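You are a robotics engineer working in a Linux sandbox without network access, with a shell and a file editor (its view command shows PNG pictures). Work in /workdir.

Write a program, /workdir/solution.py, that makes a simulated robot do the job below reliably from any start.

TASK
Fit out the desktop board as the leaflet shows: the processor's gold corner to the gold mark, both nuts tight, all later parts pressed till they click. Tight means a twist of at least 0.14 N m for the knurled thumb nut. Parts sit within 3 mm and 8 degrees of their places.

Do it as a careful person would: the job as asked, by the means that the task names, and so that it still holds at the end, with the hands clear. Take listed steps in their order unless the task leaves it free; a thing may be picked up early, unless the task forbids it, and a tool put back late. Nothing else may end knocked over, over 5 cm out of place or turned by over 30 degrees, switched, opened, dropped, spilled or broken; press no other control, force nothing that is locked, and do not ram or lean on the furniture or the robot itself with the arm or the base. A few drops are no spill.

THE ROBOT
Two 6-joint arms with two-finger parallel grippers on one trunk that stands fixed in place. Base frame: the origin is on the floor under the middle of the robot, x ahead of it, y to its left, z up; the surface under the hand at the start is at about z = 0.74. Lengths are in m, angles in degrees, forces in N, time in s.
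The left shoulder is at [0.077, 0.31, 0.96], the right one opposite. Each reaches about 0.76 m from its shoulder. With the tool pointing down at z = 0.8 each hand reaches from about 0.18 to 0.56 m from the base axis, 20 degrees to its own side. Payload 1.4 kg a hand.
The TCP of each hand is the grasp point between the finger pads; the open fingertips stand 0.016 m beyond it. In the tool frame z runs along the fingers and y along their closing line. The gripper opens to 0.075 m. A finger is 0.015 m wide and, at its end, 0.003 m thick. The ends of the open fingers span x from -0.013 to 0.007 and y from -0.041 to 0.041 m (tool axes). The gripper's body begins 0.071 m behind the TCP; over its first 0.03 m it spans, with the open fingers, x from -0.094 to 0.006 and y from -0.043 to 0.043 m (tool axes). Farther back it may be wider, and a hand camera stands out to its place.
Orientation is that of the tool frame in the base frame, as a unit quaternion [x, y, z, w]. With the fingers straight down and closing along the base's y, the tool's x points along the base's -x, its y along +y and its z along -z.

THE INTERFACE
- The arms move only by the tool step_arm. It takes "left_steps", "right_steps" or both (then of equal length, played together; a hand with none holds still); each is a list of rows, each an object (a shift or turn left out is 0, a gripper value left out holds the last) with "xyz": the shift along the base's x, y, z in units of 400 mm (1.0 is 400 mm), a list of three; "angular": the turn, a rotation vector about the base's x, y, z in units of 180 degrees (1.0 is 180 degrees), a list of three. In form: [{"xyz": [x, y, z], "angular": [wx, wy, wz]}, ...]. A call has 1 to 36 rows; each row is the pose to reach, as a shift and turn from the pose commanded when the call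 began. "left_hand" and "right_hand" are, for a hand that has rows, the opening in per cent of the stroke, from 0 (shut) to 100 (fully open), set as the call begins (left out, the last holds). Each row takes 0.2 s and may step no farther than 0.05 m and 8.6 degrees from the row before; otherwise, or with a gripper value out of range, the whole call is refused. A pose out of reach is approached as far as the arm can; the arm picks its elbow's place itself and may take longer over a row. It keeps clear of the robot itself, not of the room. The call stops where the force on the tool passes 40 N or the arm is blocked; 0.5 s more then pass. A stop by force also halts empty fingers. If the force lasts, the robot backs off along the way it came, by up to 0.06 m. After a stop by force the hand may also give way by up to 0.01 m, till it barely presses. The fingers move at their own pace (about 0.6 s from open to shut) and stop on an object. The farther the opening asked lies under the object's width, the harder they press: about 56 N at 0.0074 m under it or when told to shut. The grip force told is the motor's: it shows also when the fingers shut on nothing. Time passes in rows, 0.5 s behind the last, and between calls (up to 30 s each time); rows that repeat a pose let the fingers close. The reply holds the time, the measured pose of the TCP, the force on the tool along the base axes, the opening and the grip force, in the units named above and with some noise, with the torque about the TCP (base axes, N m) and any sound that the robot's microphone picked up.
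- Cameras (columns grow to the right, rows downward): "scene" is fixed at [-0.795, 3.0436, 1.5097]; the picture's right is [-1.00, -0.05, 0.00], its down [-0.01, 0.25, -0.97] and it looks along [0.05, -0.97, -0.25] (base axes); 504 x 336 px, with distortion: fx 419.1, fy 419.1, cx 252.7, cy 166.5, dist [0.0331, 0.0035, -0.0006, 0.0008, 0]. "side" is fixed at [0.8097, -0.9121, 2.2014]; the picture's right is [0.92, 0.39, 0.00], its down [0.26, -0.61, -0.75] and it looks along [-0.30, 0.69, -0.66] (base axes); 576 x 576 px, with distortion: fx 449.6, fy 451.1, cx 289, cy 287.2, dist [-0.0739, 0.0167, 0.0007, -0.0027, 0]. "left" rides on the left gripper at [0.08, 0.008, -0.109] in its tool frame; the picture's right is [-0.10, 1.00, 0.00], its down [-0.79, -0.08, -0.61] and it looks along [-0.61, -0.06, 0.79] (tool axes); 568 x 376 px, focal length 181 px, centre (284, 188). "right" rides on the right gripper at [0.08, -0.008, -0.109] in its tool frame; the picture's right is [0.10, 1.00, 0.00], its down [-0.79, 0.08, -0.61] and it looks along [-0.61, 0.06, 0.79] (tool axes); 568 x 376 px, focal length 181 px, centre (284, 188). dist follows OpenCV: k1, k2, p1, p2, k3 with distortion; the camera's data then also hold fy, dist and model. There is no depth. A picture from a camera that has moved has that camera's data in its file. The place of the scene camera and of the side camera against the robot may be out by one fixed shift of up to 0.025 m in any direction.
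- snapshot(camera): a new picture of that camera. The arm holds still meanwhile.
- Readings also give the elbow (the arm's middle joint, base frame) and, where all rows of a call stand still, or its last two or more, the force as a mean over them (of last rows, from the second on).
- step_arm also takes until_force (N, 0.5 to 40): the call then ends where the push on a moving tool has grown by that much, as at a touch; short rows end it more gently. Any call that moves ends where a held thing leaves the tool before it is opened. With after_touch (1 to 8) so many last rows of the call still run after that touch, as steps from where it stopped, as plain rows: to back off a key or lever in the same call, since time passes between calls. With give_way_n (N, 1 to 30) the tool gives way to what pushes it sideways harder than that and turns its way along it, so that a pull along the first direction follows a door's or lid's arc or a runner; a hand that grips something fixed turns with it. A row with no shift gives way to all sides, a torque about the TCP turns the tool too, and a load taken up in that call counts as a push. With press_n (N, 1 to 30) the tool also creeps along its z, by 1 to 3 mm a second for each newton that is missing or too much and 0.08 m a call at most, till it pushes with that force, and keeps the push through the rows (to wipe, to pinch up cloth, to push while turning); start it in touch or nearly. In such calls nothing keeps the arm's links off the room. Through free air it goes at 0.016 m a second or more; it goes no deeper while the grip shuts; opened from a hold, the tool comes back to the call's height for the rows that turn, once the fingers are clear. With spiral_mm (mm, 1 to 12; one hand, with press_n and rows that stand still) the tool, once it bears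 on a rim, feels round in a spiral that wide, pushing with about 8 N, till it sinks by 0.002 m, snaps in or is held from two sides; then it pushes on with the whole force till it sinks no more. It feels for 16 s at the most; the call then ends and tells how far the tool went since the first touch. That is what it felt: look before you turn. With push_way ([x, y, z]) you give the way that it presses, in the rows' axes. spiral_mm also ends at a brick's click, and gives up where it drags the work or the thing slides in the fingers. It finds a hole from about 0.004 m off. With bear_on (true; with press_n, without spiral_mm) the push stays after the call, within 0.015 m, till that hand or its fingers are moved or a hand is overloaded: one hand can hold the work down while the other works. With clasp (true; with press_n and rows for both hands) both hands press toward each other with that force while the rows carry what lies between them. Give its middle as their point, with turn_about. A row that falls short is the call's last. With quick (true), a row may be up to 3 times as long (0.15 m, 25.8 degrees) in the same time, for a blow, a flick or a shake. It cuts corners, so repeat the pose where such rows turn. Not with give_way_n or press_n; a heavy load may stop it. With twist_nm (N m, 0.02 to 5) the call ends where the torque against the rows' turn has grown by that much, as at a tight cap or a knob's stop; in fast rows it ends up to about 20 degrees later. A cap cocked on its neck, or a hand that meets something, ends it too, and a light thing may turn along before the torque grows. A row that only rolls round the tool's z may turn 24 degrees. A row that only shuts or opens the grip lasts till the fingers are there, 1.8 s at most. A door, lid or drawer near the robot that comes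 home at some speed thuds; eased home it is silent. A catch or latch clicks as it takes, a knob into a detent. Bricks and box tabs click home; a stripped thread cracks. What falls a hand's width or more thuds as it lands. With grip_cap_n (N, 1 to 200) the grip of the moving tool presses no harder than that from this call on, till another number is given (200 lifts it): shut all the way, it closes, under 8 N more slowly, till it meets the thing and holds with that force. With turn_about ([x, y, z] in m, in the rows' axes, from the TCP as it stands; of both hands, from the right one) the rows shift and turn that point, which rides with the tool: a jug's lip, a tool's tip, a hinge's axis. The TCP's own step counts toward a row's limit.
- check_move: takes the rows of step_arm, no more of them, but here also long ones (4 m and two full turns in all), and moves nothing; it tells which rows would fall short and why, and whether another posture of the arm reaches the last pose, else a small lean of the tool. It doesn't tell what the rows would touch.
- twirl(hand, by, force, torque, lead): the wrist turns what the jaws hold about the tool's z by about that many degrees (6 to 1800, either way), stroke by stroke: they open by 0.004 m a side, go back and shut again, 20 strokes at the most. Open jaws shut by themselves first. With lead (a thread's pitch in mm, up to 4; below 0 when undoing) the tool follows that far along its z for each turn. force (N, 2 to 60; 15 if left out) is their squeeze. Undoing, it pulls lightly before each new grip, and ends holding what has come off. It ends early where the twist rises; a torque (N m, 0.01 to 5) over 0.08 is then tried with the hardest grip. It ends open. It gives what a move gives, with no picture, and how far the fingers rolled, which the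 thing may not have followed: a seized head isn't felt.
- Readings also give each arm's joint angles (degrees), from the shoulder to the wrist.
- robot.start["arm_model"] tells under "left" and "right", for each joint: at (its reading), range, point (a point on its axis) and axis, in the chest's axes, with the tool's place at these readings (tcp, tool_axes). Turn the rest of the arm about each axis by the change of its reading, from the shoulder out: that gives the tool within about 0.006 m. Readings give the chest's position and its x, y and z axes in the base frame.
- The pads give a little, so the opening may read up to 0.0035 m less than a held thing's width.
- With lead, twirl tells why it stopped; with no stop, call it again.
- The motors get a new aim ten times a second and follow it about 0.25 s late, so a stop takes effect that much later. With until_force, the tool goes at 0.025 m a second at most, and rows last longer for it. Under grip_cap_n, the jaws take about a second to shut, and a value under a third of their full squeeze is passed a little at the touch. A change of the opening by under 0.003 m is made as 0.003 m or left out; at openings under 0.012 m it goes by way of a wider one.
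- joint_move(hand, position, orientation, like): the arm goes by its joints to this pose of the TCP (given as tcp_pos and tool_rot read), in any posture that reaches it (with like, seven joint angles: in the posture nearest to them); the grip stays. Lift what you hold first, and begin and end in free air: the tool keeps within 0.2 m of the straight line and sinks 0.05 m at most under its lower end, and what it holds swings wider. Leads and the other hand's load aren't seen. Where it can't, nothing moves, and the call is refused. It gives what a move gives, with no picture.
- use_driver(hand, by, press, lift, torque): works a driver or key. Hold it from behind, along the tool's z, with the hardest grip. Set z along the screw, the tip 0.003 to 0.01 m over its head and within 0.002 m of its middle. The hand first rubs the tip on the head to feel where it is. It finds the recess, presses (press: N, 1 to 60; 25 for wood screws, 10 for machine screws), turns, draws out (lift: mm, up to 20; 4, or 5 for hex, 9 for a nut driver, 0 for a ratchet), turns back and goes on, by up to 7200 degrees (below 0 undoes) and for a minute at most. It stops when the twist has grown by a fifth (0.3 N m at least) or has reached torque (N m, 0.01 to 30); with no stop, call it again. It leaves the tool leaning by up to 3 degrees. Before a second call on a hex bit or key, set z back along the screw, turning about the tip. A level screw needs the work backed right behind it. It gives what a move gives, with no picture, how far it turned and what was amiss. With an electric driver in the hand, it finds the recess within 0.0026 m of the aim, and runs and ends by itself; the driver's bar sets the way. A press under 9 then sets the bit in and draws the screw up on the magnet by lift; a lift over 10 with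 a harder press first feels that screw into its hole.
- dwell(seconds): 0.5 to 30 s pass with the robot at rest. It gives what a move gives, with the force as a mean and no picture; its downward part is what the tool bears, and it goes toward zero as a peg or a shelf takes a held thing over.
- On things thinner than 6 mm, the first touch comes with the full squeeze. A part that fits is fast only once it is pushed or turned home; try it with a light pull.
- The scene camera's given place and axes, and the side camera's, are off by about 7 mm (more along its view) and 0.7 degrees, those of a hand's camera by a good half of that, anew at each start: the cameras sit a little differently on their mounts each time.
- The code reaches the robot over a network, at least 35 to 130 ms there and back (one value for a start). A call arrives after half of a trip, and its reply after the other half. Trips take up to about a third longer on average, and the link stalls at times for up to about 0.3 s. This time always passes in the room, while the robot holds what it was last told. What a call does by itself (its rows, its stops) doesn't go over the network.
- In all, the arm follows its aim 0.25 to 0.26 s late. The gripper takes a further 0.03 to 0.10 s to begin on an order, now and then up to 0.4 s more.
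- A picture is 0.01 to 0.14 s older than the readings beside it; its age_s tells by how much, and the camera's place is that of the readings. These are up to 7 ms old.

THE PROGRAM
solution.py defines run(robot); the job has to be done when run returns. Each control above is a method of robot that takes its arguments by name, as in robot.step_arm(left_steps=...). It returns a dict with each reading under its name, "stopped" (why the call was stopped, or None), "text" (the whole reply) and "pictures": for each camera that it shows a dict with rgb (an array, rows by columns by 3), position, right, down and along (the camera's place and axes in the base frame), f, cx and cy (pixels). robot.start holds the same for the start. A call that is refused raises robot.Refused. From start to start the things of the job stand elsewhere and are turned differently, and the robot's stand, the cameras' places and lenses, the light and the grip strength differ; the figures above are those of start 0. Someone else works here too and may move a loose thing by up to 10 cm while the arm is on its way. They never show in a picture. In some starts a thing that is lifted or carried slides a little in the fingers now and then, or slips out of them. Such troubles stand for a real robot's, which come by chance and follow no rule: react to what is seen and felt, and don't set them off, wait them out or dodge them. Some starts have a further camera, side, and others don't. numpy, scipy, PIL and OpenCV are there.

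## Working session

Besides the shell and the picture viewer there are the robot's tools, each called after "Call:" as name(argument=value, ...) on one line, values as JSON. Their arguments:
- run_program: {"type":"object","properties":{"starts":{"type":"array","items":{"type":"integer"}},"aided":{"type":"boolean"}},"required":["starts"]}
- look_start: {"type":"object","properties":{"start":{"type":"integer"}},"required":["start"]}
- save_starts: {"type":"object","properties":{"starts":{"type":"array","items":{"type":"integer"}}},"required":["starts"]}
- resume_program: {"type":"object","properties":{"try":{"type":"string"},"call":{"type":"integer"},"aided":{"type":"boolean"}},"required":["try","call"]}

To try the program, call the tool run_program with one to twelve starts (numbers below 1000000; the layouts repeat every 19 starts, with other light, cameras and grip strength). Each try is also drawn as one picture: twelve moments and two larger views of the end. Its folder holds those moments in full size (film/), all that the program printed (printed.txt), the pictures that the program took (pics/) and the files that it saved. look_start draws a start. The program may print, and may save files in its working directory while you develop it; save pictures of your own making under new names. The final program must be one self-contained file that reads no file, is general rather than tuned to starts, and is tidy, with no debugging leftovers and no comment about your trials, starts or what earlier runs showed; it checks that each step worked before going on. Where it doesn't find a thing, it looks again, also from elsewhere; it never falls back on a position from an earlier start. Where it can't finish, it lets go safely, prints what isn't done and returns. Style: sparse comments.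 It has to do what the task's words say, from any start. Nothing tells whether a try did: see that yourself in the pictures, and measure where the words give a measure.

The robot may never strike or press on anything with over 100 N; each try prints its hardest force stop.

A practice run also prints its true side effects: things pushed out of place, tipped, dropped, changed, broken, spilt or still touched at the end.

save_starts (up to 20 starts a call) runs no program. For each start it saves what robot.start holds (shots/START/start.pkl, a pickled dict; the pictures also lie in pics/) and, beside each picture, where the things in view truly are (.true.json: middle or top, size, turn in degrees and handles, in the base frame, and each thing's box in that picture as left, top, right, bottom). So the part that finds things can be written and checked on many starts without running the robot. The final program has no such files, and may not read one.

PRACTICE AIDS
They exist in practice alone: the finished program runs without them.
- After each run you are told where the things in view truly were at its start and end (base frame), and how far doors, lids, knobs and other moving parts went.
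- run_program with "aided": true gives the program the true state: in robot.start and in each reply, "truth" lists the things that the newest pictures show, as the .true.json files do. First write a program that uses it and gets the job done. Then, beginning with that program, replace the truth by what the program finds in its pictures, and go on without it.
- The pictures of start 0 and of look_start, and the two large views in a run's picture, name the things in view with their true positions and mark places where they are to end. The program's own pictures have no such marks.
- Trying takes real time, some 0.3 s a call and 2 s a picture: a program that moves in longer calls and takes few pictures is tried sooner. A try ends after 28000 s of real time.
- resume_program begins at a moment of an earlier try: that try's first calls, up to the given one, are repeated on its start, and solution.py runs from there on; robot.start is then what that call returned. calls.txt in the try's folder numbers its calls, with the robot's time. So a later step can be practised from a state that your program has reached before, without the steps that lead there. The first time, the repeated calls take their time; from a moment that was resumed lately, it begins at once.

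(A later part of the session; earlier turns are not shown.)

```bash
cd /workdir; cat src/o_pick.py
```

```text
# ---------------------------------------------------------------- taking hold

EASY_REACH, DRAG_FORCE, HIDDEN = 0.63, 6, 0.15
TIP = np.array([-0.75, 0, 15.5]) * MM


def beyond_reach(point):
    return min(norm((point - shoulder(side))[:2]) for side in SIDE) - EASY_REACH


def squared(G, planned):
    """A measured grasp as the closing fingers leave it: centred between them and square to them."""
    miss = planned @ inv(G)
    slip, turned = ANCHOR - apply(miss, ANCHOR), -rotvec(miss[:3, :3])[1]
    return pose(ry(turned), ANCHOR + slip * (1, 0, 1)) @ shifted(planned, -ANCHOR)


class Beside:
    """The room beside a hand that holds a part in the air."""

    def __init__(self, terrain, hand):
        self.terrain, self.hand, self.from_tool, self.from_part = terrain, hand, inv(hand.tool), inv(hand.load)

    def clearance(self, poses, balls):
        points, model = apply(poses, balls[:, :3]), self.hand.part.model
        beyond = abs(apply(self.from_part, points) - model.middle) - (model.high - model.low) / 2
        gaps = np.min([*hand_distance(apply(self.from_tool, points), self.hand.opening), norm(np.maximum(beyond, 0))], 0)
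        return np.minimum((gaps - balls[:, 3]).min(1), self.terrain.clearance(poses, balls))

    def way_out(self, T, opening):
        """How far open fingers have to draw back to be clear."""
        depths = np.arange(0.008, 0.06, 0.002)
        swept = np.vstack([opened(FINGER_BALLS, opening * share) for share in (0, 0.5, 1)])
        clear = self.clearance(T @ pose(p=-np.outer(depths, Z)), swept) > 0.005
        return depths[clear.argmax() if clear.any() else -1]


class Handler(Lookout):
    """Picks parts up, passes them from hand to hand and lays them down."""

    library = {}

    def grasps(self, kind):
        if kind not in self.library:
            self.library = {kind: grasps_of(kind)}
        return self.library[kind]

    def planner(self, part):
        return Planner(self.cal, self.scene, part, self.grasps(part.kind))

    def widest(self, T, grasp, terrain, least):
        """The widest opening for a grasp that leaves the fingers room."""
        slacks = np.linspace(min(least, grasp.play[0]), grasp.play[0], 6)
        room = terrain.clearance(shifted(T, 0.004 * Z), opened(FINGER_BALLS, grasp.width[0] + slacks))
        return min(grasp.width[0] + slacks[np.argmax(np.minimum(np.minimum(room, 0.006), slacks / 2) + 0.01 * slacks)], 0.075)

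    def approach(self, hand, part, grasp, room, way, depth, doubts, around, safe, slack=0):
        """Brings the open fingers round a part from depth away. Tells whether they got there."""
        prior, short = part.T, 0
        weights = np.array([1, min(0.005 / max(hand.opening - grasp.width[0], 0.001), 1), 1])
        for tries in range(6):
            view = self.look(hand)
            uncover(view, part.middle)
            fit = seek(part.sight, prior, *[doubt + 2 * self.unsteadiness(view, prior) for doubt in doubts], [view], lambda v: v.hand + around)
            note('again', '%.2f/%.2f/%.1f' % (fit.look, fit.share, fit.seen) + '!' * fit.surprise, difference(fit.T, prior), err(part, fit.T), 1e3 * np.sqrt(np.diag(self.unsteadiness(view, prior))[:3]), view=view, show=[(part.model, fit.T)])
            if fit.surprise and (not fit.sure or fit.share < 0.58 and part.kind.apart(fit.T, prior)[0] > 0.009):
                fit = fit.near
            part.T = fit.T
            if part.kind.apart(part.T, prior)[0] > 0.012 or not safe(fit):
                return False
            T = part.T @ inv(grasp.G[0])
            hand.run_in(T, room, way, depth)
            miss = apply(inv(T) @ hand.tool, ANCHOR) - ANCHOR
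            note('arrive', miss)
            if norm(miss * weights) < 0.0015 + 0.0003 * tries + slack:
                return True
            miss = T[:3, :3] @ miss
            short += miss @ way < -0.003
            if short == 2 and way[2] == -1 and norm(miss[:2]) < 0.003 < miss[2] < 0.009:
                prior = shifted(prior, 0.7 * miss[2] * Z)
            hand.glide(shifted(T, -way * (depth + 0.008)), 0.012)
            if short > 3:
                break
        return False

    def close(self, hand, part, grasp, T, bounds):
        """Shuts the fingers on the part at the pose T. Tells whether they hold it at its width."""
        held = hand.shut()
        note('shut', hand.opening, grasp.width, hand.reply[hand.side + '_finger_force'])
        if not held or not bounds[0] < hand.opening - grasp.width[0] < bounds[1]:
            return False
        hand.part, part.state, part.misses = part, 'held', 0
        hand.prior = squared(inv(hand.tool) @ T, grasp.G[0])
        hand.grasp = Grasps(hand.prior[None].copy(), grasp.width, grasp.cost, grasp.play)
        return True

    def descend(self, hand, part, grasp, opening, depth, slack=0):
        """Comes down on a lying part from depth above. Tells whether the fingers got there."""
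        terrain = self.scene.terrain()
        self.go(hand, shifted(part.T @ inv(grasp.G[0]), (depth + 0.012) * Z), terrain, opening)
        home, tried = part.state == 'home', part.misses or part.drags
        doubts = [lying_doubt(part, part.T, *doubt) for doubt in ((2, 0.8, 0.7, 1.5), (6, 1, 2, 2 if home else 8))]
        safe = lambda fit: fit.sure or fit.seen < HIDDEN or (fit.look > 0.35 if home else tried and fit.look + fit.share / 2 > 0.35)
        return self.approach(hand, part, grasp, terrain, -Z, depth, doubts, self.scene.around([part]), safe, slack)

    def lift(self, hand, part, entry, grasp, around, over=0.0008):
        """Comes down on a part as entry says, and lifts it in a grasp. Tells the hand if it then holds the part."""
        kind, terrain, T = part.kind, self.scene.terrain(), part.T @ inv(entry.G[0])
        opening, depth = self.widest(T, entry, around, PICKING), np.arange(0.008, 0.07, 0.004)
        depth = depth[np.argmax(terrain.clearance(shifted(T, np.outer(depth, Z)), hand_balls(opening + 0.004)) - 0.007 > -depth / 15)]
        depth = max(depth, apply(part.T, kind.hull)[:, 2].max() - apply(T, FINGER_BALLS[:, :3])[:, 2].min() + 0.003)
        note('pick', kind.name, hand.side, T, entry.width[0], opening, depth)
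        if not self.descend(hand, part, entry, opening, depth):
            return None
        for rise in (0, 0.004):
            if rise:
                hand.glide(shifted(hand.tool, rise * Z))
            held = self.close(hand, part, grasp, part.T @ inv(entry.G[0]) @ grasp.G[0], (-0.0048 - over, over + 0.04 * grasp.width[0]))
            on_foam = part.sight is not kind and grasp.width[0] + 0.003 < hand.opening < 0.012
            if not held:
                hand.grip(opening)
            if not on_foam:
                break
        hand.glide(shifted(hand.tool, (depth + 0.012) * Z))
        return hand if held else None

    def pick(self, part, planner):
        """Takes the part from where it lies. Tells the hand that holds it, if one does."""
        grasps, kind, loose = planner.grasps, part.kind, planner.loose
        sunk = min(planner.terrain.height(part.middle), TABLE_Z + 0.005) - apply(part.T, kind.model.corners)[:, 2].min()
        poses = shifted(part.T, np.clip(sunk, 0, 0.0015 * (part.state == 'loose')) * Z) @ kind.twins[:1 if kind.turns else None]
        standing = kind.name == 'video card' and part.state == 'home'
        ways = [grasps] + [grasps.leaning(angle * DEG) for angle in (12, 20, 28) if standing]
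        foam = 10 * (1 + 2 * part.misses) * (grasps.width > 0.01) * (part.sight is not kind)
        rate = lambda side, choice: rate_picks(self.cal, side, choice, poses, planner.terrain, loose)
        rated = {side: np.array([rate(side, way).min(0) + way.cost + foam for way in ways]) for side in SIDE}
        step = planner.best({side: (grasps, rated[side].min(0), planner.ends[side] - grasps.cost) for side in SIDE})
        note('plan', step.cost, step.taker is not None, step.rest is not None)
        far = beyond_reach(part.middle) * (part.state != 'home')
        if far > 0.02 and step.cost > min(ends.min() for ends in planner.ends.values()) + 9 and self.drag(part, planner, step.cost - 7):
            return None
        if step.side is None and part.state == 'home':
            step = planner.best({side: (grasps, rated[side].min(0), np.zeros(len(grasps))) for side in SIDE})
            if step.side is None:
                raise Stuck('the %s cannot be got at' % kind.name)
        if step.side is None:
            if not self.move_aside(part, planner.terrain) and (far > 0.02 or not self.drag(part, planner)):
                raise Stuck('the %s lies out of reach' % kind.name)
            return None
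        k = np.argmin(abs(grasps.G - step.grasp.G).sum((1, 2)))
        way = ways[rated[step.side][:, k].argmin()]
        part.T = poses[rate(step.side, way[[k]]).argmin()]
        hand = self.lift(self.hands[step.side], part, way[[k]], step.grasp, planner.terrain, 0.0008 if way is grasps else 0.006)
        if hand is None:
            grasps.shun(step.grasp.G[0])
            part.misses += 1
        return hand

    def touches(self, part, way, R, tips):
        """Poses of the shut fingers for drawing a part along a way, with their costs: hooked over its far edge, or on its top."""
        middle, outline = part.middle, apply(part.T, part.kind.hull)
        own, floor, across = Terrain([(Model(part.kind.body), part.T)], 0), outline[:, 2].min(), np.cross(way, Z)
        steps = np.arange(-0.02, 0.08, 0.001)
        heights = own.height(middle - np.outer(steps, way) + np.outer((-0.006, 0, 0.006), across)[:, None])
        ends = np.where(heights > floor + 0.002, steps, 0).max(1)
        top = heights[:, steps > ends.max() - 0.01].max()
        level, fingers = max(top - 0.007, floor + 0.001), FINGER_BALLS[:, :3] @ R.transpose(0, 2, 1) - tips[:, None]
        behind = ends.max() + 0.003 + np.where(fingers[..., 2] < top + 0.002 - level, fingers @ way, 0).max(1)
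        askew = 250 * np.ptp(ends) + 3 * abs(R[:, :, 2] @ across) + 2 * abs(R[:, :, 0] @ way)
        yield pose(R, middle * (1, 1, 0) + level * Z - np.outer(behind, way) - tips), askew, top - level + 0.008
        for step, height in zip(steps[:41:5], heights.min(0)[:41:5]):
            if height > outline[:, 2].max() - 0.005 and part.kind.name != 'long heat sink':
                foot = ((outline[outline[:, 2] < floor + 0.0015] - middle) @ way).max() + step
                tipping = 5 * lack(foot, 0.008 + 0.7 * (height - floor)) + 30 * abs(step)
                yield pose(R, middle * (1, 1, 0) - step * way + (height + 0.002) * Z - tips), 9 + tipping + np.zeros(len(R)), 0

    def slides(self, part, planner, home):
        """Free shifts of a part on the table, each with roughly the cost of going on from where it ends."""
        middle, outline, found = part.middle, apply(part.T, part.kind.hull), []
        inward = rz(np.arctan2(*(middle - home)[1::-1]) + np.arange(90, 271, 15) * DEG) @ X
        for way in [*inward, self.scene.board[:3, 1] * np.sign((home - middle)[1])]:
            shifts = np.outer(np.arange(0.005, 0.111, 0.005), way)
            rubbing = planner.terrain.height(outline + np.vstack([0 * way, shifts])[:, None], 3) > outline[:, 2].min() + 0.003
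            free = rubbing[1:].sum(1) <= 1.25 * rubbing[0].sum()
            aside = abs(apply(inv(self.scene.board), outline + shifts[:, None])[..., 1] - self.scene.mat[:, 1].mean()).max(1)
            shifts = shifts[np.cumprod(free & (aside <= max(aside[0], np.ptp(self.scene.mat[:, 1]) / 2 - 0.005))) > 0][:1:-4]
            if len(shifts):
                cost = planner.prospects(shifted(part.T, shifts)) + 60 * np.maximum(norm((middle + shifts - home)[:, :2]) - EASY_REACH + 0.03, 0)
                found.append((cost.min(), shifts[np.argmin(cost + 8 * norm(shifts))]))
        return found

    def draggings(self, hand, part, planner, most):
        """The ways to draw a part to a better place, each as its cost, the hand, the touch, the shift and the depth of the hook."""
        middle, home = part.middle, shoulder(hand.side)
        yaw, tilt, roll = np.random.default_rng(0).uniform((-65, 15, -110), (65, 75, 110), (9000, 3)).T * DEG
        R = pointing(np.arctan2(*(middle - home)[1::-1]) + yaw, tilt, roll)
        R = R[self.cal.reach(hand.side, pose(R, middle - R @ TIP + 0.02 * (home - middle)))[1] > 0][:2000]
        tips = FINGER_BALLS[(R[:, 2] @ FINGER_BALLS[:, :3].T).argmin(1), :3]
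        R, tips = R[tips[:, 2] > 0.014], (R @ tips[..., None])[tips[:, 2] > 0.014, :, 0]
        now = planner.prospects(part.T[None])[0] + 60 * max(norm((middle - home)[:2]) - EASY_REACH + 0.03, 0)
        for after, shift in self.slides(part, planner, home) if len(R) else ():
            way = shift / norm(shift)
            for tools, cost, depth in self.touches(part, way, R, tips) if after < min(most, now - 0.6) else ():
                for out in (0.008, 0.016):
                    cost = cost + 4 * (self.cal.reach(hand.side, shifted(tools, out * (middle - home) * (1, 1, 0) / EASY_REACH))[1] < 0)
                for place, tried, hooked in part.drags:
                    cost = cost + (hooked == bool(depth)) * (1.5 + 7 * (norm(place - middle) < 0.008 and (tried @ way > 0.6 or not hooked)))
                touches = Grasps(inv(tools) @ part.T, np.zeros(len(R)), cost + after, np.zeros(len(R)))
                for share in (0, 1, 0.5):
                    T = shifted(part.T, share * shift + 0.001 * Z)[None]
                    touches.cost = touches.cost + rate_holds(self.cal, hand.side, touches, T, planner.terrain, 0, planner.loose, 1)[0] / 2
                    touches = touches[np.argsort(touches.cost)[:np.isfinite(touches.cost).sum()][:200]]
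                    if not len(touches):
                        break
                else:
                    yield touches.cost[0], hand, touches[[0]], shift + 0.01 * way * bool(depth), depth

    def drag(self, part, planner, most=np.inf):
        """Draws a part with the shut fingertips to where the rest costs less than most. Tells whether there was a way to try it."""
        found = [way for hand in self.hands.values() for way in self.draggings(hand, part, planner, most)]
        if not found:
            return False
        _, hand, touch, shift, depth = min(found, key=lambda f: f[0])
        note('drag', hand.side, _, part.T @ inv(touch.G[0]), shift, depth)
        part.drags.append((part.middle, shift / norm(shift), bool(depth)))
        if self.descend(hand, part, touch, 0, max(depth, 0.008), 0.002):
            point = apply(hand.tool, TIP)
            force = 2 * (point[2] < TABLE_Z + 0.008) if depth else DRAG_FORCE
            if force:
                hand.push(point, (force / 2, hand.sink(0.003, point)))
            path = hand.line(hand.tool, shifted(hand.tool, shift), 0.005)
            hand.drive(hand.ahead(path) + np.array([hand.bearing(force, point, q) - hand.aim_for(q) for q in path[1:]]))
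            note('dragged', apply(hand.tool, TIP) - point, hand.force)
            went = apply(hand.tool, TIP) - point
            part.T = shifted(part.T, went * (1, 1, 0) * (0.85 if went[2] > -0.012 else 0.3))
            part.lose(part.middle)
            hand.relax(apply(hand.tool, TIP))
            hand.glide(shifted(hand.tool, 0.012 * Z - 0.004 * shift / norm(shift)))
        hand.glide(shifted(hand.tool, 0.025 * Z))
        return True

    def move_aside(self, part, terrain):
        """Takes a part that lies awkwardly in whatever way it can be had, and lays it down elsewhere. Tells whether it could try."""
        found, middle, corners = [], part.middle, np.vstack([apply(part.T, solid.corners) for solid in part.kind.body])
        yaw, tilt, roll, rise = [g.ravel() for g in np.meshgrid(
            np.arange(-63, 64, 7) * DEG, np.arange(0, 59, 2) * DEG, np.arange(-90, 91, 15) * DEG, np.arange(0, 9, 1.5) * MM)]
        for hand in self.hands.values():
            R = pointing(np.arctan2(*(middle - shoulder(hand.side))[1::-1]) + yaw, tilt, roll)
            width = np.ptp(R[:, :, 1] @ corners.T, axis=1)
            G = inv(pose(R, middle + np.outer(rise - 0.001, Z) - R @ ANCHOR)) @ part.T
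            holds = Grasps(G, width, 300 * rise + 60 * width + 6 * abs(R[:, 2, 1]), np.minimum(0.075 - width, 0.016))[width < WIDEST]
            cost = rate_stations(self.cal, hand.side, holds, part.T[None], terrain, PICKING)[0] + holds.cost if len(holds) else []
            found += [(cost[k], hand, holds[[k]]) for k in varied(np.array(cost), 10)[:1]]
        if found:
            _, hand, hold = min(found, key=lambda f: f[0])
            if self.lift(hand, part, hold, hold, terrain, 0.012):
                self.lay_down(hand)
        return bool(found)

    def hand_over(self, giver, step, terrain):
        """Passes the part to the other hand. Tells whether that has taken it."""
        taker, part, scene = giver.other, giver.part, self.scene
        self.go(giver, step.meeting, terrain)
        own = self.in_hand(giver, [giver.look()], scene.around())
        part.T, width, unknown = giver.load, step.taker.width[0], own.covariance * 2
        T, expected = part.T @ inv(step.taker.G[0]), part.T
        opening, room = width + min(HANDING, step.taker.play[0]), Beside(terrain, giver)
        depth = room.way_out(T, opening)
        note('hand over', giver.side, giver.tool, T, width, depth, hands_apart(giver.grasp, step.taker))
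        doubt = unknown + about(part.T, part.middle, spread(1.8, 1.2))

        def safe(fit):
            slip = unknown @ np.linalg.solve(doubt, difference(part.T, expected))
            giver.grasp.G[0] = giver.prior = inv(giver.tool) @ moved(expected, slip)
            return (fit.sure or own.sure) and hands_apart(giver.grasp, step.taker)[0] > 0.0008

        if hands_apart(giver.grasp, step.taker)[0] < 0.0008:
            return False
        try:
            taker.travel(T @ pose(p=-max(STAND_OFF, depth + 0.015) * Z), terrain, opening)
        except Stuck:
            note('no way to meet')
            return False
        taken = (self.approach(taker, part, step.taker, room, T[:3, 2], depth, (doubt, 6 * doubt), scene.around(), safe)
                 and self.close(taker, part, step.taker, part.T, (-0.003, 0.0015) if part.kind.turns else (-0.0016, 0)))
        keeper, leaver = (taker, giver) if taken else (giver, taker)
        leaver.part = None
        leaver.grip(giver.grasp.width[0] + min(HANDING, giver.grasp.play[0]) if taken else opening)
        depth = Beside(terrain, keeper).way_out(leaver.tool, leaver.opening)
        leaver.glide(leaver.tool @ pose(p=-max(STAND_OFF, depth + 0.015) * Z))
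        leaver.park(terrain)
        return taken

    def release(self, hand, T, terrain, state):
        part, hand.part, hand.droop = hand.part, None, np.zeros(6)
        hand.grip(self.widest(hand.tool, hand.grasp, terrain, LETTING_GO))
        part.T, part.state, part.trust = T, state, 1
        depth = apply(T, part.kind.hull)[:, 2].max() - apply(hand.tool, FINGER_BALLS[:, :3])[:, 2].min()
        hand.glide(shifted(hand.tool, (depth + 0.02) * Z))

    def set_down(self, hand, T, terrain):
        self.go(hand, shifted(T, 0.012 * Z) @ inv(hand.grasp.G[0]), terrain)
        hand.run_in(shifted(T, 0.007 * Z) @ inv(hand.grasp.G[0]), terrain)
        hand.sink(hand.load[2, 3] - T[2, 3] + 0.001, T[:3, 3])
        note('lay down', T, hand.load)
        part = hand.part
        part.layings += 1
        self.release(hand, shifted(T, (hand.load[:3, 3] - T[:3, 3]) * (1, 1, 0)), terrain, 'loose')
        part.T = self.scene.settle(part.kind, part.T)

    def lay_down(self, hand):
        """Puts the held part on a free place of the mat or the rack: on a rest if it can, else as low as the fingers allow."""
        kind, planner, yaws = hand.part.kind, self.planner(hand.part), np.arange(12)[:, None] * 30 * DEG
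        spots = planner.spots(0.025)
        spots = spots[norm((spots - shoulder(hand.side))[:, :2]) < EASY_REACH - 0.03]
        steady, tilted, others = [
            np.vstack([kind.lying(rest, yaws, spots, tilt).reshape(-1, 4, 4) for rest in rests for tilt in tilts]) for rests, tilts in (
                (kind.steady, [np.eye(3)]), (kind.steady, [turn(k, a * DEG) for k in (0, 1) for a in (-14, 14)]), (RESTS, [np.eye(3)]))]
        upright = np.vstack([pose(pointing(yaw, 15 * DEG), spots) for yaw in yaws[:, 0]]) @ hand.grasp.G[0]
        outline = np.vstack([kind.hull, apply(inv(hand.grasp.G[0]), opened(FINGER_BALLS, hand.opening)[:, :3])])
        upright[:, 2, 3] = np.tile(spots[:, 2], 12) - (outline @ upright[0, 2, :3]).min()
        for poses in map(planner.free, (steady, tilted, others, upright)):
            outline = apply(poses, kind.hull[::3])
            poses = poses[outline[..., 0].min(1) - np.ptp(outline[..., 2], axis=1) > 0.295]
            poses = poses[np.argsort(norm(poses[:, :2, 3] - (0.39, 0.12 * SIDE[hand.side])))[:4000]]
            cost = rate_holds(self.cal, hand.side, hand.grasp, shifted(poses, 0.002 * Z), planner.terrain, LETTING_GO, planner.loose)[:, 0]
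            chosen = varied(cost, 120) if len(cost) else []
            if len(chosen):
                chosen = chosen[np.argsort(cost[chosen] + planner.prospects(poses[chosen]))[:20]]
                best = chosen[np.argmin(cost[chosen] + planner.roughly(planner.prospects, poses[chosen]))]
                return self.set_down(hand, poses[best], planner.terrain)
        raise Stuck('there is no place to lay the %s down' % kind.name)
```

```bash
cd /workdir; cat src/l_plan.py src/h_seek.py src/i_kinds.py
```

```text
# ---------------------------------------------------------------- planning

PICKING, HANDING, LETTING_GO = 0.008, 0.012, 0.005
STAND_OFF, HAND_OVER, PINCH = 0.05, 2.5, 0.0015
LAYING = {'clock cell': 14, 'drive heat sink': 7, 'stick drive': 4, 'long heat sink': 4}


def meeting_poses(side):
    """Poses of the giving hand in the air between the two arms."""
    draw = np.random.default_rng(0).uniform
    q = draw((-58, 0, -45, -70, -70, -110), (-20, 60, 50, 75, 70, 110), (120000, 6)) * DEG * (SIDE[side], 1, 1, 1, 1, 1)
    T = fk(side, q)
    return T[(abs(T[:, :3, 3] - (0.39, 0, 0.93)) < (0.08, 0.1, 0.08)).all(1) & (T[:, 2, 2] < 0.35)][:5000]


MEETINGS = {side: meeting_poses(side) for side in SIDE}


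def in_view(kind, load, eyes, hands, terrain=None):
    """For each camera's place, the share of a part that it sees past some hands, given as pose and opening."""
    marks, normals = apply(load, kind.skin.points[::7]), kind.skin.normals[::7] @ load[:3, :3].T
    back = eyes[:, None] - marks
    ray = marks[:, None] + back[:, :, None] * np.geomspace(0.02, 0.8, 14)[:, None]
    free = np.all([np.minimum(*hand_distance(apply(inv(tool), ray), opening)).min(2) > 0 for tool, opening in hands], 0)
    if terrain is not None:
        free &= (ray[..., 2] > terrain.height(ray)).all(2)
    facing = np.maximum((back * normals).sum(2) / norm(back) / norm(normals), 0)
    return (facing * free).mean(1) / np.maximum(facing.mean(1), np.sqrt(0.25 * facing.mean(1)))


def rate_holds(cal, side, grasps, poses, terrain, slack, loose=None, slant=0.55):
    """The cost of holding the part at each pose in each grasp.

    In a seat the fingertips need room both ways: opened, and squeezed into the part's outline."""
    cost = np.full((len(poses), len(grasps)), np.inf, np.float32)
    upward = np.float32(poses[:, 2, :3]) @ np.float32(grasps.G[:, 1:3, :3]).transpose(1, 2, 0)
    pairs = np.argwhere((upward[1] < 0.05) & (abs(upward[0]) < slant))
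    for at, held in [batch.T for batch in np.array_split(pairs, 1 + len(pairs) // 6000)]:
        tools, width = poses[at] @ inv(grasps.G[held]), grasps.width[held]
        room = cal.reach(side, tools)[1]
        ok = np.flatnonzero(room > 0.5 * DEG)
        gaps = [width[ok] + slack] + [np.maximum(width[ok] - 0.003, 0)] * (slack == LETTING_GO)
        tips = np.min([terrain.clearance(shifted(tools[ok], 0.0012 * Z), opened(FINGER_BALLS[:40], gap)) for gap in gaps], 0)
        ok, tips = ok[tips >= 0], tips[tips >= 0]
        fingers = opened(FINGER_BALLS, width[ok] + slack)
        near = terrain.clearance(shifted(tools[ok], 0.003 * Z), fingers)
        far = np.minimum(terrain.clearance(tools[ok], BODY_BALLS), terrain.clearance(tools[ok], opened(SLIDER_BALLS, width[ok] + slack)))
        total = 2 * lack(room[ok], 9 * DEG) + 2 * lack(near, 0.006) + 2 * lack(far, 0.016) + 0.6 * (1 + tools[ok, 2, 2])
        total += 6 * lack(room[ok], 3.5 * DEG)
        if slack == LETTING_GO:
            eye = (tools[ok] @ cal.mount(side))[:, 2, 3] - poses[at[ok], 2, 3]
            total += 3 * lack(tips, 0.0038) + 3 * lack(near, 0.004) + 3 * lack(eye, 0.09)
        if loose is not None:
            total += 8 * lack(np.minimum(loose.clearance(tools[ok], fingers), loose.clearance(tools[ok], BODY_BALLS) - 0.006), 0.013)
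        cost[at[ok], held[ok]] = np.where((near > -0.0007) & (far > 0.003), total, np.inf)
    return cost


def rate_stations(*arguments, extra=0):
    """For each grasp the cost of holding the part at the best of some poses, and which pose that is."""
    cost = rate_holds(*arguments) + np.reshape(extra, (-1, 1))
    return cost.min(0), cost.argmin(0)


def rate_picks(cal, side, grasps, poses, terrain, loose):
    """Like rate_holds, for taking a part up. The bracket of a card that lies flat gives no hold."""
    pinches = (grasps.width < PINCH) & (poses[:, 2, 2:3] < 0.9)
    return np.where(pinches, np.inf, rate_holds(cal, side, grasps, poses, terrain, PICKING, loose))


def rate_seats(cal, side, grasps, seats, terrain, extra=0):
    lean, short = norm(seats[:, 2, :2] - seats[0, 2, :2]), norm(seats[:, :3, 3] - seats[0, :3, 3]) > 0
    return rate_stations(cal, side, grasps, seats, terrain, LETTING_GO, extra=extra + 1.5 * short + 10 * lean)


def hands_apart(first, second):
    """The least distance between two hands that hold one part, with a discount on that of their bodies."""
    gaps = []
    for one, other in ((first, second), (second, first)):
        M = np.float32(one.G @ inv(other.G))
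        balls = [opened(FINGER_BALLS[:12], other.width), opened(FINGER_BALLS[::3], other.width + HANDING),
                 opened(FINGER_BALLS[1::3], other.width + HANDING), opened(SLIDER_BALLS[::3], other.width + HANDING)]
        width = np.float32(one.width)[:, None]
        fingers, body = hand_distance(apply(M, np.float32(np.concatenate(balls, 1)[..., :3])), width, HANDING)
        bodies = np.minimum(*hand_distance(apply(M, np.float32(BODY_BALLS[::2, :3])), width, HANDING)) - BODY_BALLS[::2, 3]
        gaps += [fingers.min(1), body.min(1) / 2.5, bodies.min(1) / 2.5]
    return np.min(gaps, 0)


def rate_pairs(first, second, least):
    facing = (first.G[:, 2, :3] * second.G[:, 2, :3]).sum(1)
    cost, ok = np.full(len(facing), np.inf), np.flatnonzero(facing < 0.55)
    if len(ok):
        gap = hands_apart(first[ok], second[ok])
        cost[ok] = np.where(gap > least, HAND_OVER + 6 * lack(gap, 0.007) + 12 * lack(gap, 0.004) + 2 * np.maximum(facing[ok], 0), np.inf)
    return cost


def varied(cost, most):
    """Some of the cheaper choices, not all alike."""
    noisy = cost - 0.7 * np.random.default_rng(0).gumbel(size=len(cost))
    chosen = np.union1d(np.argsort(noisy)[:most], np.argsort(cost)[:most // 10])
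    return chosen[np.isfinite(cost[chosen])]


class Step:
    """A grasp of one arm and what comes next: the seat, a meeting at which the other arm takes over, or a rest on the mat."""

    def __init__(self, side, grasp, cost, meeting=None, taker=None, rest=None):
        self.side, self.grasp, self.cost, self.meeting, self.taker, self.rest = side, grasp, cost, meeting, taker, rest


class Planner:
    """Finds the grasps by which a part gets to its seat: one, or more with hand-overs in the air or a rest on the mat."""

    def __init__(self, cal, scene, part, grasps):
        self.cal, self.scene, self.part, self.kind, self.grasps = cal, scene, part, part.kind, grasps
        self.seats, self.terrain, self.loose = scene.board @ part.seat @ part.kind.seatings, scene.terrain([part]), scene.loose(part)
        self.ends = {side: rate_seats(cal, side, grasps, self.seats, self.terrain)[0] + grasps.cost for side in SIDE}
        self.relays, self.rests, self.effort = {}, None, 1

    def spots(self, pitch):
        """Level places on the mat and the rack."""
        scene, terrain = self.scene, self.terrain
        spots = apply(scene.board, np.array(list(itertools.product(*[np.arange(*b, pitch) for b in scene.mat.T], [0]))))
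        spots[:, 2] = terrain.height(spots)
        level = terrain.height(spots, -3) < np.minimum(spots[:, 2], TABLE_Z + 0.006) + 0.001
        edge = np.min([terrain.height(spots + 0.013 * way) for way in (X, Y, -X, -Y)], 0) < spots[:, 2] - 0.001
        rack = (spots[:, 1] > scene.board[1, 3]) & ~edge & (self.kind.name != 'thumb nut')
        return spots[level & (spots[:, 0] > 0.33) & ((spots[:, 2] < TABLE_Z + 0.002) | rack)]

    def free(self, poses):
        """Those poses at which the part lies clear of everything."""
        if len(poses) > 4000:
            return np.vstack([self.free(half) for half in np.array_split(poses, 2)])
        outline = apply(poses, self.kind.hull[::3])
        return poses[(self.terrain.height(outline, 4).max(1) < outline[..., 2].min(1) + 0.002) & (self.loose.height(outline, 7).max(1) == 0)]

    def straight(self, poses):
        """For each pose at rest, the cost of taking the part from there straight to its seat."""
        cost = np.full(len(poses), np.inf)
        for side, chosen in [(side, varied(self.ends[side], 100)) for side in SIDE]:
            picks = rate_picks(self.cal, side, self.grasps[chosen], poses, self.terrain, self.loose)
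            cost = np.minimum(cost, (picks + self.ends[side][chosen]).min(1, initial=np.inf))
        return cost + 2 * (apply(poses, self.kind.hull)[..., 2].min(-1) > TABLE_Z + 0.002)

    def prospects(self, poses):
        """Roughly the cost of going on from each pose at rest. For hand-overs it is best if both arms can take the part."""
        grasps = self.grasps[varied(self.grasps.cost, 300)]
        picks = [(rate_picks(self.cal, side, grasps, poses, self.terrain, self.loose) + grasps.cost).min(1) for side in SIDE]
        least = min(30, *[ends.min() for ends in self.ends.values()])
        return np.minimum(self.straight(poses), least + 5 + np.minimum(picks, 20).mean(0) + np.minimum(np.min(picks, 0), 30))

    def roughly(self, rate, poses):
        """The cost of some poses, allowing for a part that comes to lie a little off."""
        cost = rate(poses)
        shaken = [rate(pose(rz(yaw * DEG) @ poses[:, :3, :3], poses[:, :3, 3] + np.array([x, y, 0]) * MM))
                  for x, y, yaw in ((5, 0, 7), (-5, 0, 7), (0, 5, -7), (0, -5, -7))]
        return (cost + np.minimum(shaken, cost + 8).sum(0)) / 5

    def resting(self):
        """Poses on the mat from which a hand can take the part straight to its seat, each with the cost of that."""
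        if self.rests is None:
            spots, chance, found = self.spots(0.02), np.random.default_rng(self.part.layings), []
            spots = spots[(self.terrain.height(spots, -1) < TABLE_Z + 0.012) & (spots[:, 0] < 0.62) & (abs(spots[:, 1]) < 0.42)]
            for rest in self.kind.steady:
                poses = self.kind.lying(rest, chance.uniform(0, 2 * np.pi, (12, len(spots))), spots).reshape(-1, 4, 4)
                poses = chance.permutation(self.free(poses))[:700 if self.kind.turns else 2000]
                poses = poses[varied(self.straight(poses), 40)]
                found.append((poses, self.roughly(self.straight, poses)))
            self.rests = [np.concatenate(a) for a in zip(*found)]
        return self.rests

    def takers(self, side, relays):
        """Grasps with the cost of all that follows them: so many more hand-overs, and the seating."""
        if not relays:
            chosen = varied(self.ends[side], 250 * self.effort)
            return self.grasps[chosen], self.ends[side][chosen]
        if (side, relays) not in self.relays:
            later, after = self.takers(OTHER[side], relays - 1)
            last = varied(after, 60) if len(after) else []
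            middle = varied(self.grasps.cost, 40000 * self.effort // max(len(last), 1))
            cost = np.full(len(middle), np.inf)
            for k in last:
                pairs = rate_pairs(self.grasps[middle], later[np.full(len(middle), k)], 0.0022 / self.effort)
                cost = np.minimum(cost, pairs + after[k] + self.grasps.cost[middle] + 1)
            chosen = varied(cost, 250)
            self.relays[side, relays] = self.grasps[middle[chosen]], cost[chosen]
        return self.relays[side, relays]

    def meeting(self, side, given, taken):
        """The cost of the best pose in the air for a hand-over, and the giver's pose there."""
        givers, across = MEETINGS[side], given.G[0] @ inv(taken.G[0])
        ready = across @ pose(p=-STAND_OFF * Z)
        eye = (ready @ self.cal.mount(OTHER[side]))[None, :3, 3]
        seen = in_view(self.kind, given.G[0], eye, [(np.eye(4), given.width[0]), (ready, taken.width[0] + HANDING)])[0]
        if seen < 0.25:
            return np.inf, None
        takers = givers @ across
        qa, qb = self.cal.reach(side, givers), self.cal.reach(OTHER[side], takers)
        back = pose(p=-STAND_OFF * Z)
        backed = self.cal.reach(OTHER[side], takers @ back)[1], self.cal.reach(side, givers @ back)[1] + 3 * DEG
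        room = np.min([qa[1], qb[1], *backed, 72 * DEG - abs(qb[0][:, 0])], 0)
        cost = 2 * lack(room, 35 * DEG) + 0.3 * (2 + givers[:, 2, 2] + takers[:, 2, 2]) + abs(givers[:, 2, 3] - 0.87) * 4
        cost += 5 * lack(seen, 0.8) + 3 * lack(np.minimum(givers[:, 0, 3], takers[:, 0, 3]) - 0.28, 0.1)
        ok = np.argsort(np.where(room > 7 * DEG, cost, np.inf))[:min(120, (room > 7 * DEG).sum())]
        links = link_balls(side, qa[0][ok]), link_balls(OTHER[side], qb[0][ok])
        gaps = [norm(links[0][:, :, None] - links[1][:, None]).min((1, 2)) - 2 * LINK_RADIUS]
        for tools, balls in ((givers[ok], links[1]), (takers[ok], links[0])):
            gaps += [np.minimum(*hand_distance(apply(inv(tools), balls), 0.075)).min(1) - LINK_RADIUS,
                     self.terrain.clearance(shifted(tools, -0.01 * Z), hand_balls(0.075)),
                     self.terrain.clearance(tools @ back @ pose(p=-0.015 * Z), BODY_BALLS)]
        ok = ok[np.min(gaps, 0) > 0.02]
        return (cost[ok[0]], givers[ok[0]]) if len(ok) else (np.inf, None)

    def best(self, starts):
        """The best first step. starts: for each arm the grasps it can begin with, their costs, and those of seating."""
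        best = Step(None, None, np.inf)
        for side, (grasps, cost, seating) in starts.items():
            k = np.argmin(cost + seating)
            if cost[k] + seating[k] < best.cost:
                best = Step(side, grasps[[k]], cost[k] + seating[k])
        least, passing = min(ends.min() for ends in self.ends.values()), 4 * (self.kind.name == 'buzzer') + 1.5 * (self.kind.radius < 0.02)
        for side, (grasps, cost, _) in starts.items():
            before = cost + LAYING.get(self.kind.name, 2.5) + 3 * self.part.layings
            if before.min() + least + 1.5 < best.cost:
                best = self.laying(side, grasps[varied(before, 150)], before[varied(before, 150)], best)
        for relays in range(1 + self.effort):
            for side, (grasps, cost, _) in starts.items():
                before = cost + passing * (1 + relays)
                if before.min() + (HAND_OVER + 1.5) * (1 + relays) < best.cost:
                    takers, after = self.takers(OTHER[side], relays)
                    chosen = varied(before, 60000 * self.effort // max(len(after), 1))
                    best = self.handing(side, grasps[chosen], before[chosen], takers, after, best)
        if best.side is None and self.effort == 1 and min(cost.min() for _, cost, _ in starts.values()) + least < np.inf:
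            self.relays, self.effort = {}, 2
            return self.best(starts)
        return best

    def laying(self, side, grasps, before, best):
        poses, after = self.resting()
        total = rate_holds(self.cal, side, grasps, shifted(poses, 0.002 * Z), self.terrain, PICKING, self.loose) + after[:, None] + before
        if total.min(initial=np.inf) >= best.cost:
            return best
        at, k = np.unravel_index(total.argmin(), total.shape)
        return Step(side, grasps[[k]], total[at, k], rest=poses[at])
< truncated lines 249-256 >
...        break
            i, j = np.divmod(batch, len(after))
            cost = total[batch] + rate_pairs(givers[i], takers[j], 0.0022 / self.effort)
            for k in varied(cost, 10):
                if cost[k] + 0.6 < best.cost:
                    extra, meeting = self.meeting(side, givers[i[[k]]], takers[j[[k]]])
                    if cost[k] + extra < best.cost:
                        best = Step(side, givers[i[[k]]], cost[k] + extra, meeting, takers[j[[k]]])
        return best


# ---------------------------------------------------------------- finding a part's pose from a rough guess

class Pattern:
    """What a part looks like in one view, for rating many poses near a given one."""

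    def __init__(self, kind, T, view, others, reach):
        self.kind, self.camera, self.count = kind, view.camera, 0
        self.frame = frame = window(view.camera, apply(T, kind.model.corners), reach)
        if min(frame[2] - frame[0], frame[3] - frame[1]) < 12:
            return
        colours, face, near, _ = render([(kind.plain, T)], view.camera, frame)
        colours[0] = 400
        drawn = blur(shrink(colours[face], 2), 0.7)
        at, normals = Edges.strongest(drawn, np.ones(drawn.shape[:2], bool), 1, 200)
        if len(at) < 8:
            return
        depth = 1 / np.maximum(cv2.dilate(near, np.ones((7, 7)))[2 * at[:, 1].astype(int), 2 * at[:, 0].astype(int)], 1)
        edges = apply(inv(T), view.camera[:3, 3] + rays(view.camera, at + frame[:2]) * depth[:, None])
        doubled = np.c_[normals[:, 0] ** 2 - normals[:, 1] ** 2, 2 * normals[:, 0] * normals[:, 1]]
        weights = 1 / (np.exp(-norm(at[:, None] - at) ** 2 / 60) * (1.2 + doubled @ doubled.T)).sum(1) ** 0.7
        self.doubled, self.count = np.float32(doubled * weights[:, None] / weights.sum()), len(at)
        inside = np.argwhere(cv2.erode(np.uint8(face > 0), np.ones((3, 3))))
        inside = np.random.default_rng(0).permutation(inside if len(inside) else np.argwhere(face > 0))[:80]
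        faces = apply(inv(T), view.camera[:3, 3] + rays(view.camera, (inside[:, ::-1] - 0.5) / 2 + frame[:2]) / near[tuple(inside.T)][:, None])
        self.points = np.float32(np.vstack([edges, faces]).T)
        palette, self.shades = np.unique(kind.plain.colours[face[tuple(inside.T)] - 1], axis=0, return_inverse=True)
        self.read(view, others, palette)

    def read(self, view, others, palette):
        """Maps of the picture: the way its edges run, how well it goes with each colour, and what hides the part."""
        image, frame = view.crop(self.frame), self.frame
        gx, gy = [cv2.Scharr(blur(np.sqrt(image + 8), 0.7), cv2.CV_32F, *d) / 32 for d in ((1, 0), (0, 1))]
        xx, yy, xy = (gx * gx).sum(2), (gy * gy).sum(2), (gx * gy).sum(2)
        ways = np.dstack([xx - yy, 2 * xy]) / (xx + yy + 0.06)[..., None]
        seen = tones(blur(image, 0.6))
        alike = np.array([np.exp(likeness(seen, 0.8 * colour, 0.7, 0.35, 0.1) / 2) for colour in palette])
        alike -= alike.mean((1, 2), keepdims=True)
        front = render(others, view.camera, frame, 1)[2] + 1000 * np.float32(view.blocked[frame[1]:frame[3], frame[0]:frame[2]])
        border = ((1, 1), (1, 1))
        self.ways = [np.pad(w, border + ((0, 0),)) for w in (1.5 * blur(ways, 1.8), ways)]
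        self.alike, self.front = np.pad(alike, ((0, 0),) + border), np.pad(front, border)

    def rate(self, poses, fine):
        """How well the edges and colours agree, and the share of the edges that is in sight."""
        M, n = np.float32(inv(self.camera) @ poses), self.count
        local = M[:, :3, :3] @ self.points + M[:, :3, 3:]
        near = 1 / np.maximum(local[:, 2], 0.004)
        u, v = [np.clip(local[:, k] * near * FOCAL + np.float32(CENTRE[k] - self.frame[k] + 1.5), 0,
                        self.front.shape[1 - k] - 1).astype(np.int32) for k in (0, 1)]
        shown = self.front[v, u] < near * 1.005
        edges = np.einsum('pnk,nk->pn', self.ways[fine][v[:, :n], u[:, :n]], self.doubled)
        colours = self.alike[self.shades.ravel(), v[:, n:], u[:, n:]] * shown[:, n:]
        return np.array([(edges * shown[:, :n]).sum(1) + colours.mean(1) / 2, shown[:, :n] @ norm(self.doubled)])


def seek(kind, prior, narrow, wide, views, others):
    """The best fit of a part's pose. It most likely lies within the narrow covariance, else within the wide one.

    The fit's look tells how well it agrees with what is in sight, and seen how much of the part that is."""
    root, chance = np.linalg.cholesky(wide), np.random.default_rng(0)
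    place = lambda steps: pose(rotmat(steps @ root[3:].T) @ prior[:3, :3], prior[:3, 3] + steps @ root[:3].T)
    corners = kind.model.boxes.reshape(-1, 3)[::1 + len(kind.model.boxes) // 3]
    pixels = lambda poses: np.hstack([project(v.camera, apply(poses, corners)) for v in views])
    motion = (pixels(place(np.eye(6))) - pixels(prior[None])).reshape(6, -1)
    metric = 2 * motion @ motion.T / motion.shape[1]
    patterns = [Pattern(kind, prior, v, others(v), min(6 + 2 * np.sqrt(np.trace(metric)), 40)) for v in views]
    rated = lambda poses, fine: np.array([np.zeros((2, len(poses)))] + [p.rate(poses, fine) for p in patterns if p.count])

    def rate(steps, fine):
        agreement, seen = rated(place(steps), fine).sum(0) / len(views)
        return agreement - 0.25 * seen - 0.006 * (steps ** 2).sum(1)

    def distinct(steps, scores, apart, count):
        kept = []
        while len(kept) < count and np.isfinite(scores.max()):
            kept.append(scores.argmax())
            gaps = steps - steps[kept[-1]]
            scores = np.where(((gaps @ metric) * gaps).sum(1) < apart ** 2, -np.inf, scores)
        return steps[kept]

    steps = chance.normal(size=(1200, 6)) * np.linspace(0, 1.5, 1200)[:, None]
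    steps = distinct(steps, rate(steps, 0), 2, 30)
    for size, fine, count in ((1.3, 0, 30), (1, 0, 16), (0.7, 1, 16), (0.5, 1, 10), (0.35, 1, 10)):
        shakes = chance.normal(size=(len(steps), 20, 6)) @ np.linalg.cholesky(np.linalg.inv(metric / size ** 2 + 6 * np.eye(6))).T
        tries = steps[:, None] + shakes * np.minimum(np.arange(20) / 10, 1)[:, None]
        scores = rate(tries.reshape(-1, 6), fine).reshape(len(steps), -1)
        steps = distinct(tries[np.arange(len(steps)), scores.argmax(1)], scores.max(1), 1.2, count)
    scores = rate(steps, 1)
    fits = [Fit(kind.model, prior, wide, views, others, (1, 1), T, 0.015) for T in place(steps[scores > scores.max() - 0.08][:2])]
    fits.append(Fit(kind.model, prior, narrow, views, others, (1, 1), None, 0.015))
    for fit in fits:
        agreement, seen = rated(fit.T[None], 1)[..., 0].T
        fit.look, fit.seen, fit.surprise = agreement.sum() / (seen.sum() + 0.08), seen.max(), fit is not fits[-1]
        fit.worth = rate(np.linalg.solve(root, difference(fit.T, prior))[None], 1)[0] + fit.share / 3 - 0.09 * fit.surprise
        fit.sure = fit.look > 0.33 and fit.look + fit.share / 2 > 0.72 + 0.1 * fit.surprise and fit.seen > 0.15
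    best = max(fits, key=lambda f: f.worth)
    best.near = fits[-1] if best.surprise else None
    return best


def dot_up(kind, T, views, others, needed=0.04):
    """The buzzer's pose, turned end for end if the pictures show its dot on the other end. Other parts stay as they are."""
    vote, model = 0, kind.model
    rings = np.array([r * rz(a * 30 * DEG)[0] for r in (0, 0.001, 0.002, 0.0042) for a in range(12)])
    for view, end in itertools.product(views * (kind.name == 'buzzer'), (1, -1)):
        points = apply(T, rings + model.middle + end * (model.high[2] - model.middle[2]) * Z)
        back, frame = view.camera[:3, 3] - points[0], window(view.camera, points, 2)
        facing = end * T[:3, 2] @ back / norm(back)
        if facing > 0.4 and in_sight(view, points, view.blocked).all():
            u, v = np.round(project(view.camera, points) - frame[:2]).astype(int).T
            if render(others(view), view.camera, frame, 1)[2][v, u].max() < 1 / apply(inv(view.camera), points)[:, 2].min():
                grey = view.crop(frame).mean(2)[v, u]
                vote += end * facing * np.clip(np.log(grey[:36].max() / np.median(grey[36:]) / (1.05 + 0.45 * facing)), -0.2, 0.3)
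                note('dot', end, facing, grey[:36].max(), np.median(grey[36:]))
    return T @ pose(rx(np.pi), 2 * model.middle) if vote < -needed else T


# ---------------------------------------------------------------- the leaflet

RESTS = {'up': np.eye(3), 'front': ry(-np.pi / 2), 'back': ry(np.pi / 2), 'left': rx(-np.pi / 2), 'right': rx(np.pi / 2),
         'down': rx(np.pi)}


HOMES = {'memory stick': (0, (-75.5, 33.8, 6), (-75.5, 80.3, 6)), 'video card': (0, (144.5, -6.5, 6)), 'clock cell': (0, (78.4, -81.8, 5)),
         'processor': (1, (-36, 67, 12.7)), 'socket frame': (1, (-29, -60, 12.7)), 'stick drive': (1, (43, 51.5, 12.7)),
         'drive heat sink': (1, (47, -59, 12.7))}


DIAGONALS = [(1, 2, angle) for angle in (-35, -25, 25, 35)]
LEANS, JUST_INSIDE = (-26, -18, -10, 0, 10, 18, 26), 0.0034


class Kind:
    """A kind of part. turns: how often it fits in a full turn. entry: its height over the seat at the first touch.

    Its rests are named after the side that lies below, the usual ones before the bar. body: its shape for grasps.
    skews: slanted grasps that hold it. plain: its look without fine ribs. tab: which of its solids can be pinched alone.
    leans: the angles at which it may be let go just inside its seat, for a press to bring it home.
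    cants: leans that a slot allows. shown: what can be seen of it in its foam. A broad part lies flat in its seat."""

    def __init__(self, name, solids, seats, turns, entry, rests, body=None, skews=(), plain=None, tab=None, leans=(), shown=None):
        self.name, self.model, self.turns, self.entry = name, Model(solids), turns, entry * MM
        self.seats = [pose(p=np.array(seat) * MM) for seat in seats]
        self.skin, self.radius = Skin(self.model), norm(self.model.high - self.model.middle)
        self.rests = {name: RESTS[name] for name in rests.replace('|', '').split()}
        self.clicks = name not in ('processor', 'socket frame', 'cooler', 'thumb nut')
        self.stop = 0.005 if name == 'thumb nut' else 0
        sole = np.ptp(self.model.corners[self.model.corners[:, 2] < self.model.low[2] + MM], axis=0)[:2]
        self.broad, self.foot = sole.min() > 0.0138, sole.max() / 2 * bool(turns)
        self.at_home = Kind(name, shown, seats, turns, entry, rests) if shown else self
        self.usual = rests.split('|')[0].split()
        stands = sole.min() > 0.0115
        self.steady = ['up'] * int(stands) + [rest for rest in self.usual if rest != 'up'] or list(self.rests)[1:]
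        self.body, self.skews = body or [solid for solid in solids if solid.hard], skews
        self.plain, self.tab = Model(plain) if plain else self.model, tab and solids[tab]
        self.twins = pose(rz(np.arange(turns or 24) * 2 * np.pi / (turns or 24)))
        tipped = [pose(ry(a), (-0.0017 * np.sin(a), 0, self.model.high[0] * abs(np.sin(a)) + self.entry - JUST_INSIDE)) @ self.twins
                  for a in np.radians(leans)]
        canted = [pose(ry(a * DEG)) @ self.twins for a in (-3, 3, -6, 6)]
        self.seatings = np.vstack([self.twins] + tipped + canted[:2] * (name == 'clock cell'))
        self.cants = np.vstack(canted)[:99 * bool(skews)]
        self.hull = np.vstack([solid.corners for solid in self.body] + [self.skin.points[::4]])

    def apart(self, A, B):
        """The distance and the angle between two poses, as far as they can be told apart."""
        turned = A[:3, :3].T @ B[:3, :3]
        cosine = (np.einsum('nij,ij->n', self.twins[:, :3, :3], turned).max() - 1) / 2 if self.turns else turned[2, 2]
        return norm(apply(A, self.model.middle) - apply(B, self.model.middle)), np.arccos(np.clip(cosine, -1, 1))

    def lies_as_usual(self, T):
        return any(RESTS[rest][2] @ T[2, :3] > 0.9 for rest in self.usual)

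    def lying(self, rest, yaw, at, tilt=np.eye(3)):
        """Poses on a rest, with the part's middle over the given points and its lowest corner on their level."""
        R = tilt @ RESTS[rest]
        drop = ((self.model.corners - self.model.middle) @ R[2]).min()
        R = rz(yaw) @ R
        return pose(R, at - drop * Z - R @ self.model.middle)


def leaflet():
    return [
        [Kind('processor', processor(), [(*SOCKET, 3)], 1, 2.7, 'up |', [box(40, 40, (0, 7), SILVER)])],
        [Kind('socket frame', socket_frame(), [(*SOCKET, 0)], 2, 5.7, 'up |', [box(74, 58, (0, 8), RED)])],
        [Kind('cooler', cooler(), [(*SOCKET, 10)], 2, 17.5, 'up | front')],
        [Kind('thumb nut', nut(), [(*at, 17) for at in STUDS], 0, 14.5, 'up | front down')],
        [Kind('fan', fan(), [(*SOCKET, 40)], 4, 3.5, 'up | down')],
        [Kind('square heat sink', square_sink(), [(62, 38, 1.5)], 4, 2.5, 'up | front down', [box(36, 36, (0, 15), GOLD)]),
         Kind('long heat sink', long_sink(), [(-109, 18, 1), (-109, -48, 1)], 2, 2.5, 'front | up down', [box(14, 56, (0, 24), GREY)],
              plain=long_sink_outline())],
        [Kind('clock cell', cell(), [(18, 50, 1)], 2, 7.5, 'up | front', shown=cell_top()),
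         Kind('stick drive', drive(), [(14, -20, 2)], 1, 7, 'up |', leans=LEANS)],
        [Kind('drive heat sink', drive_sink(), [(14, -20, 5.5)], 2, 3.5, 'up | front', leans=LEANS)],
        [Kind('memory stick', memory(), [(-42, 86, 1.5), (-42, 106, 1.5)], 1, 4.5, 'up | left right')],
        [Kind('security module', security(), [(104, 66, 1.2)], 2, 5, 'front | up left down', None, DIAGONALS),
         Kind('buzzer', buzzer(), [(104, 102, 1)], 0, 3.3, 'front | up down'),
         Kind('start button', start_button(), [(62, 98, 1.2)], 2, 5, 'front | up left down', None, DIAGONALS),
         Kind('wireless module', wireless(), [(58, -14, 1.2)], 2, 5, 'front | up left', None, DIAGONALS)],
        [Kind('network card', network_card(), [(54, -70, 1.2)], 1, 5, 'front | back up', tab=3)],
        [Kind('video card', video_card(), [(108, -50, 1.2)], 1, 5, 'up | front back', tab=2)]]


class Part:
    """One part: its pose, if known. Its state is home, loose, held, astray on the board, or seated."""

    def __init__(self, kind, number):
        self.kind, self.model, homes = kind, kind.model, HOMES.get(kind.name)
        self.home, self.state = homes and (homes[0], homes[1 + number]), 'home' if homes else 'loose'
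        self.T, self.last, self.trust, self.fast, self.spent = None, None, 0, False, 0
        self.seat, self.decoys, self.pressed, self.drags = kind.seats[number], [], [], []
        self.turns, self.presses, self.layings, self.fetches, self.misses = 0, 0, 0, 0, 0

    def lose(self, place):
        self.T, self.last, self.state, self.trust = None, place, 'loose', 0

    @property
    def sight(self):
        return self.kind.at_home if self.state == 'home' else self.kind

    @property
    def middle(self):
        return apply(self.T, self.model.middle)
```

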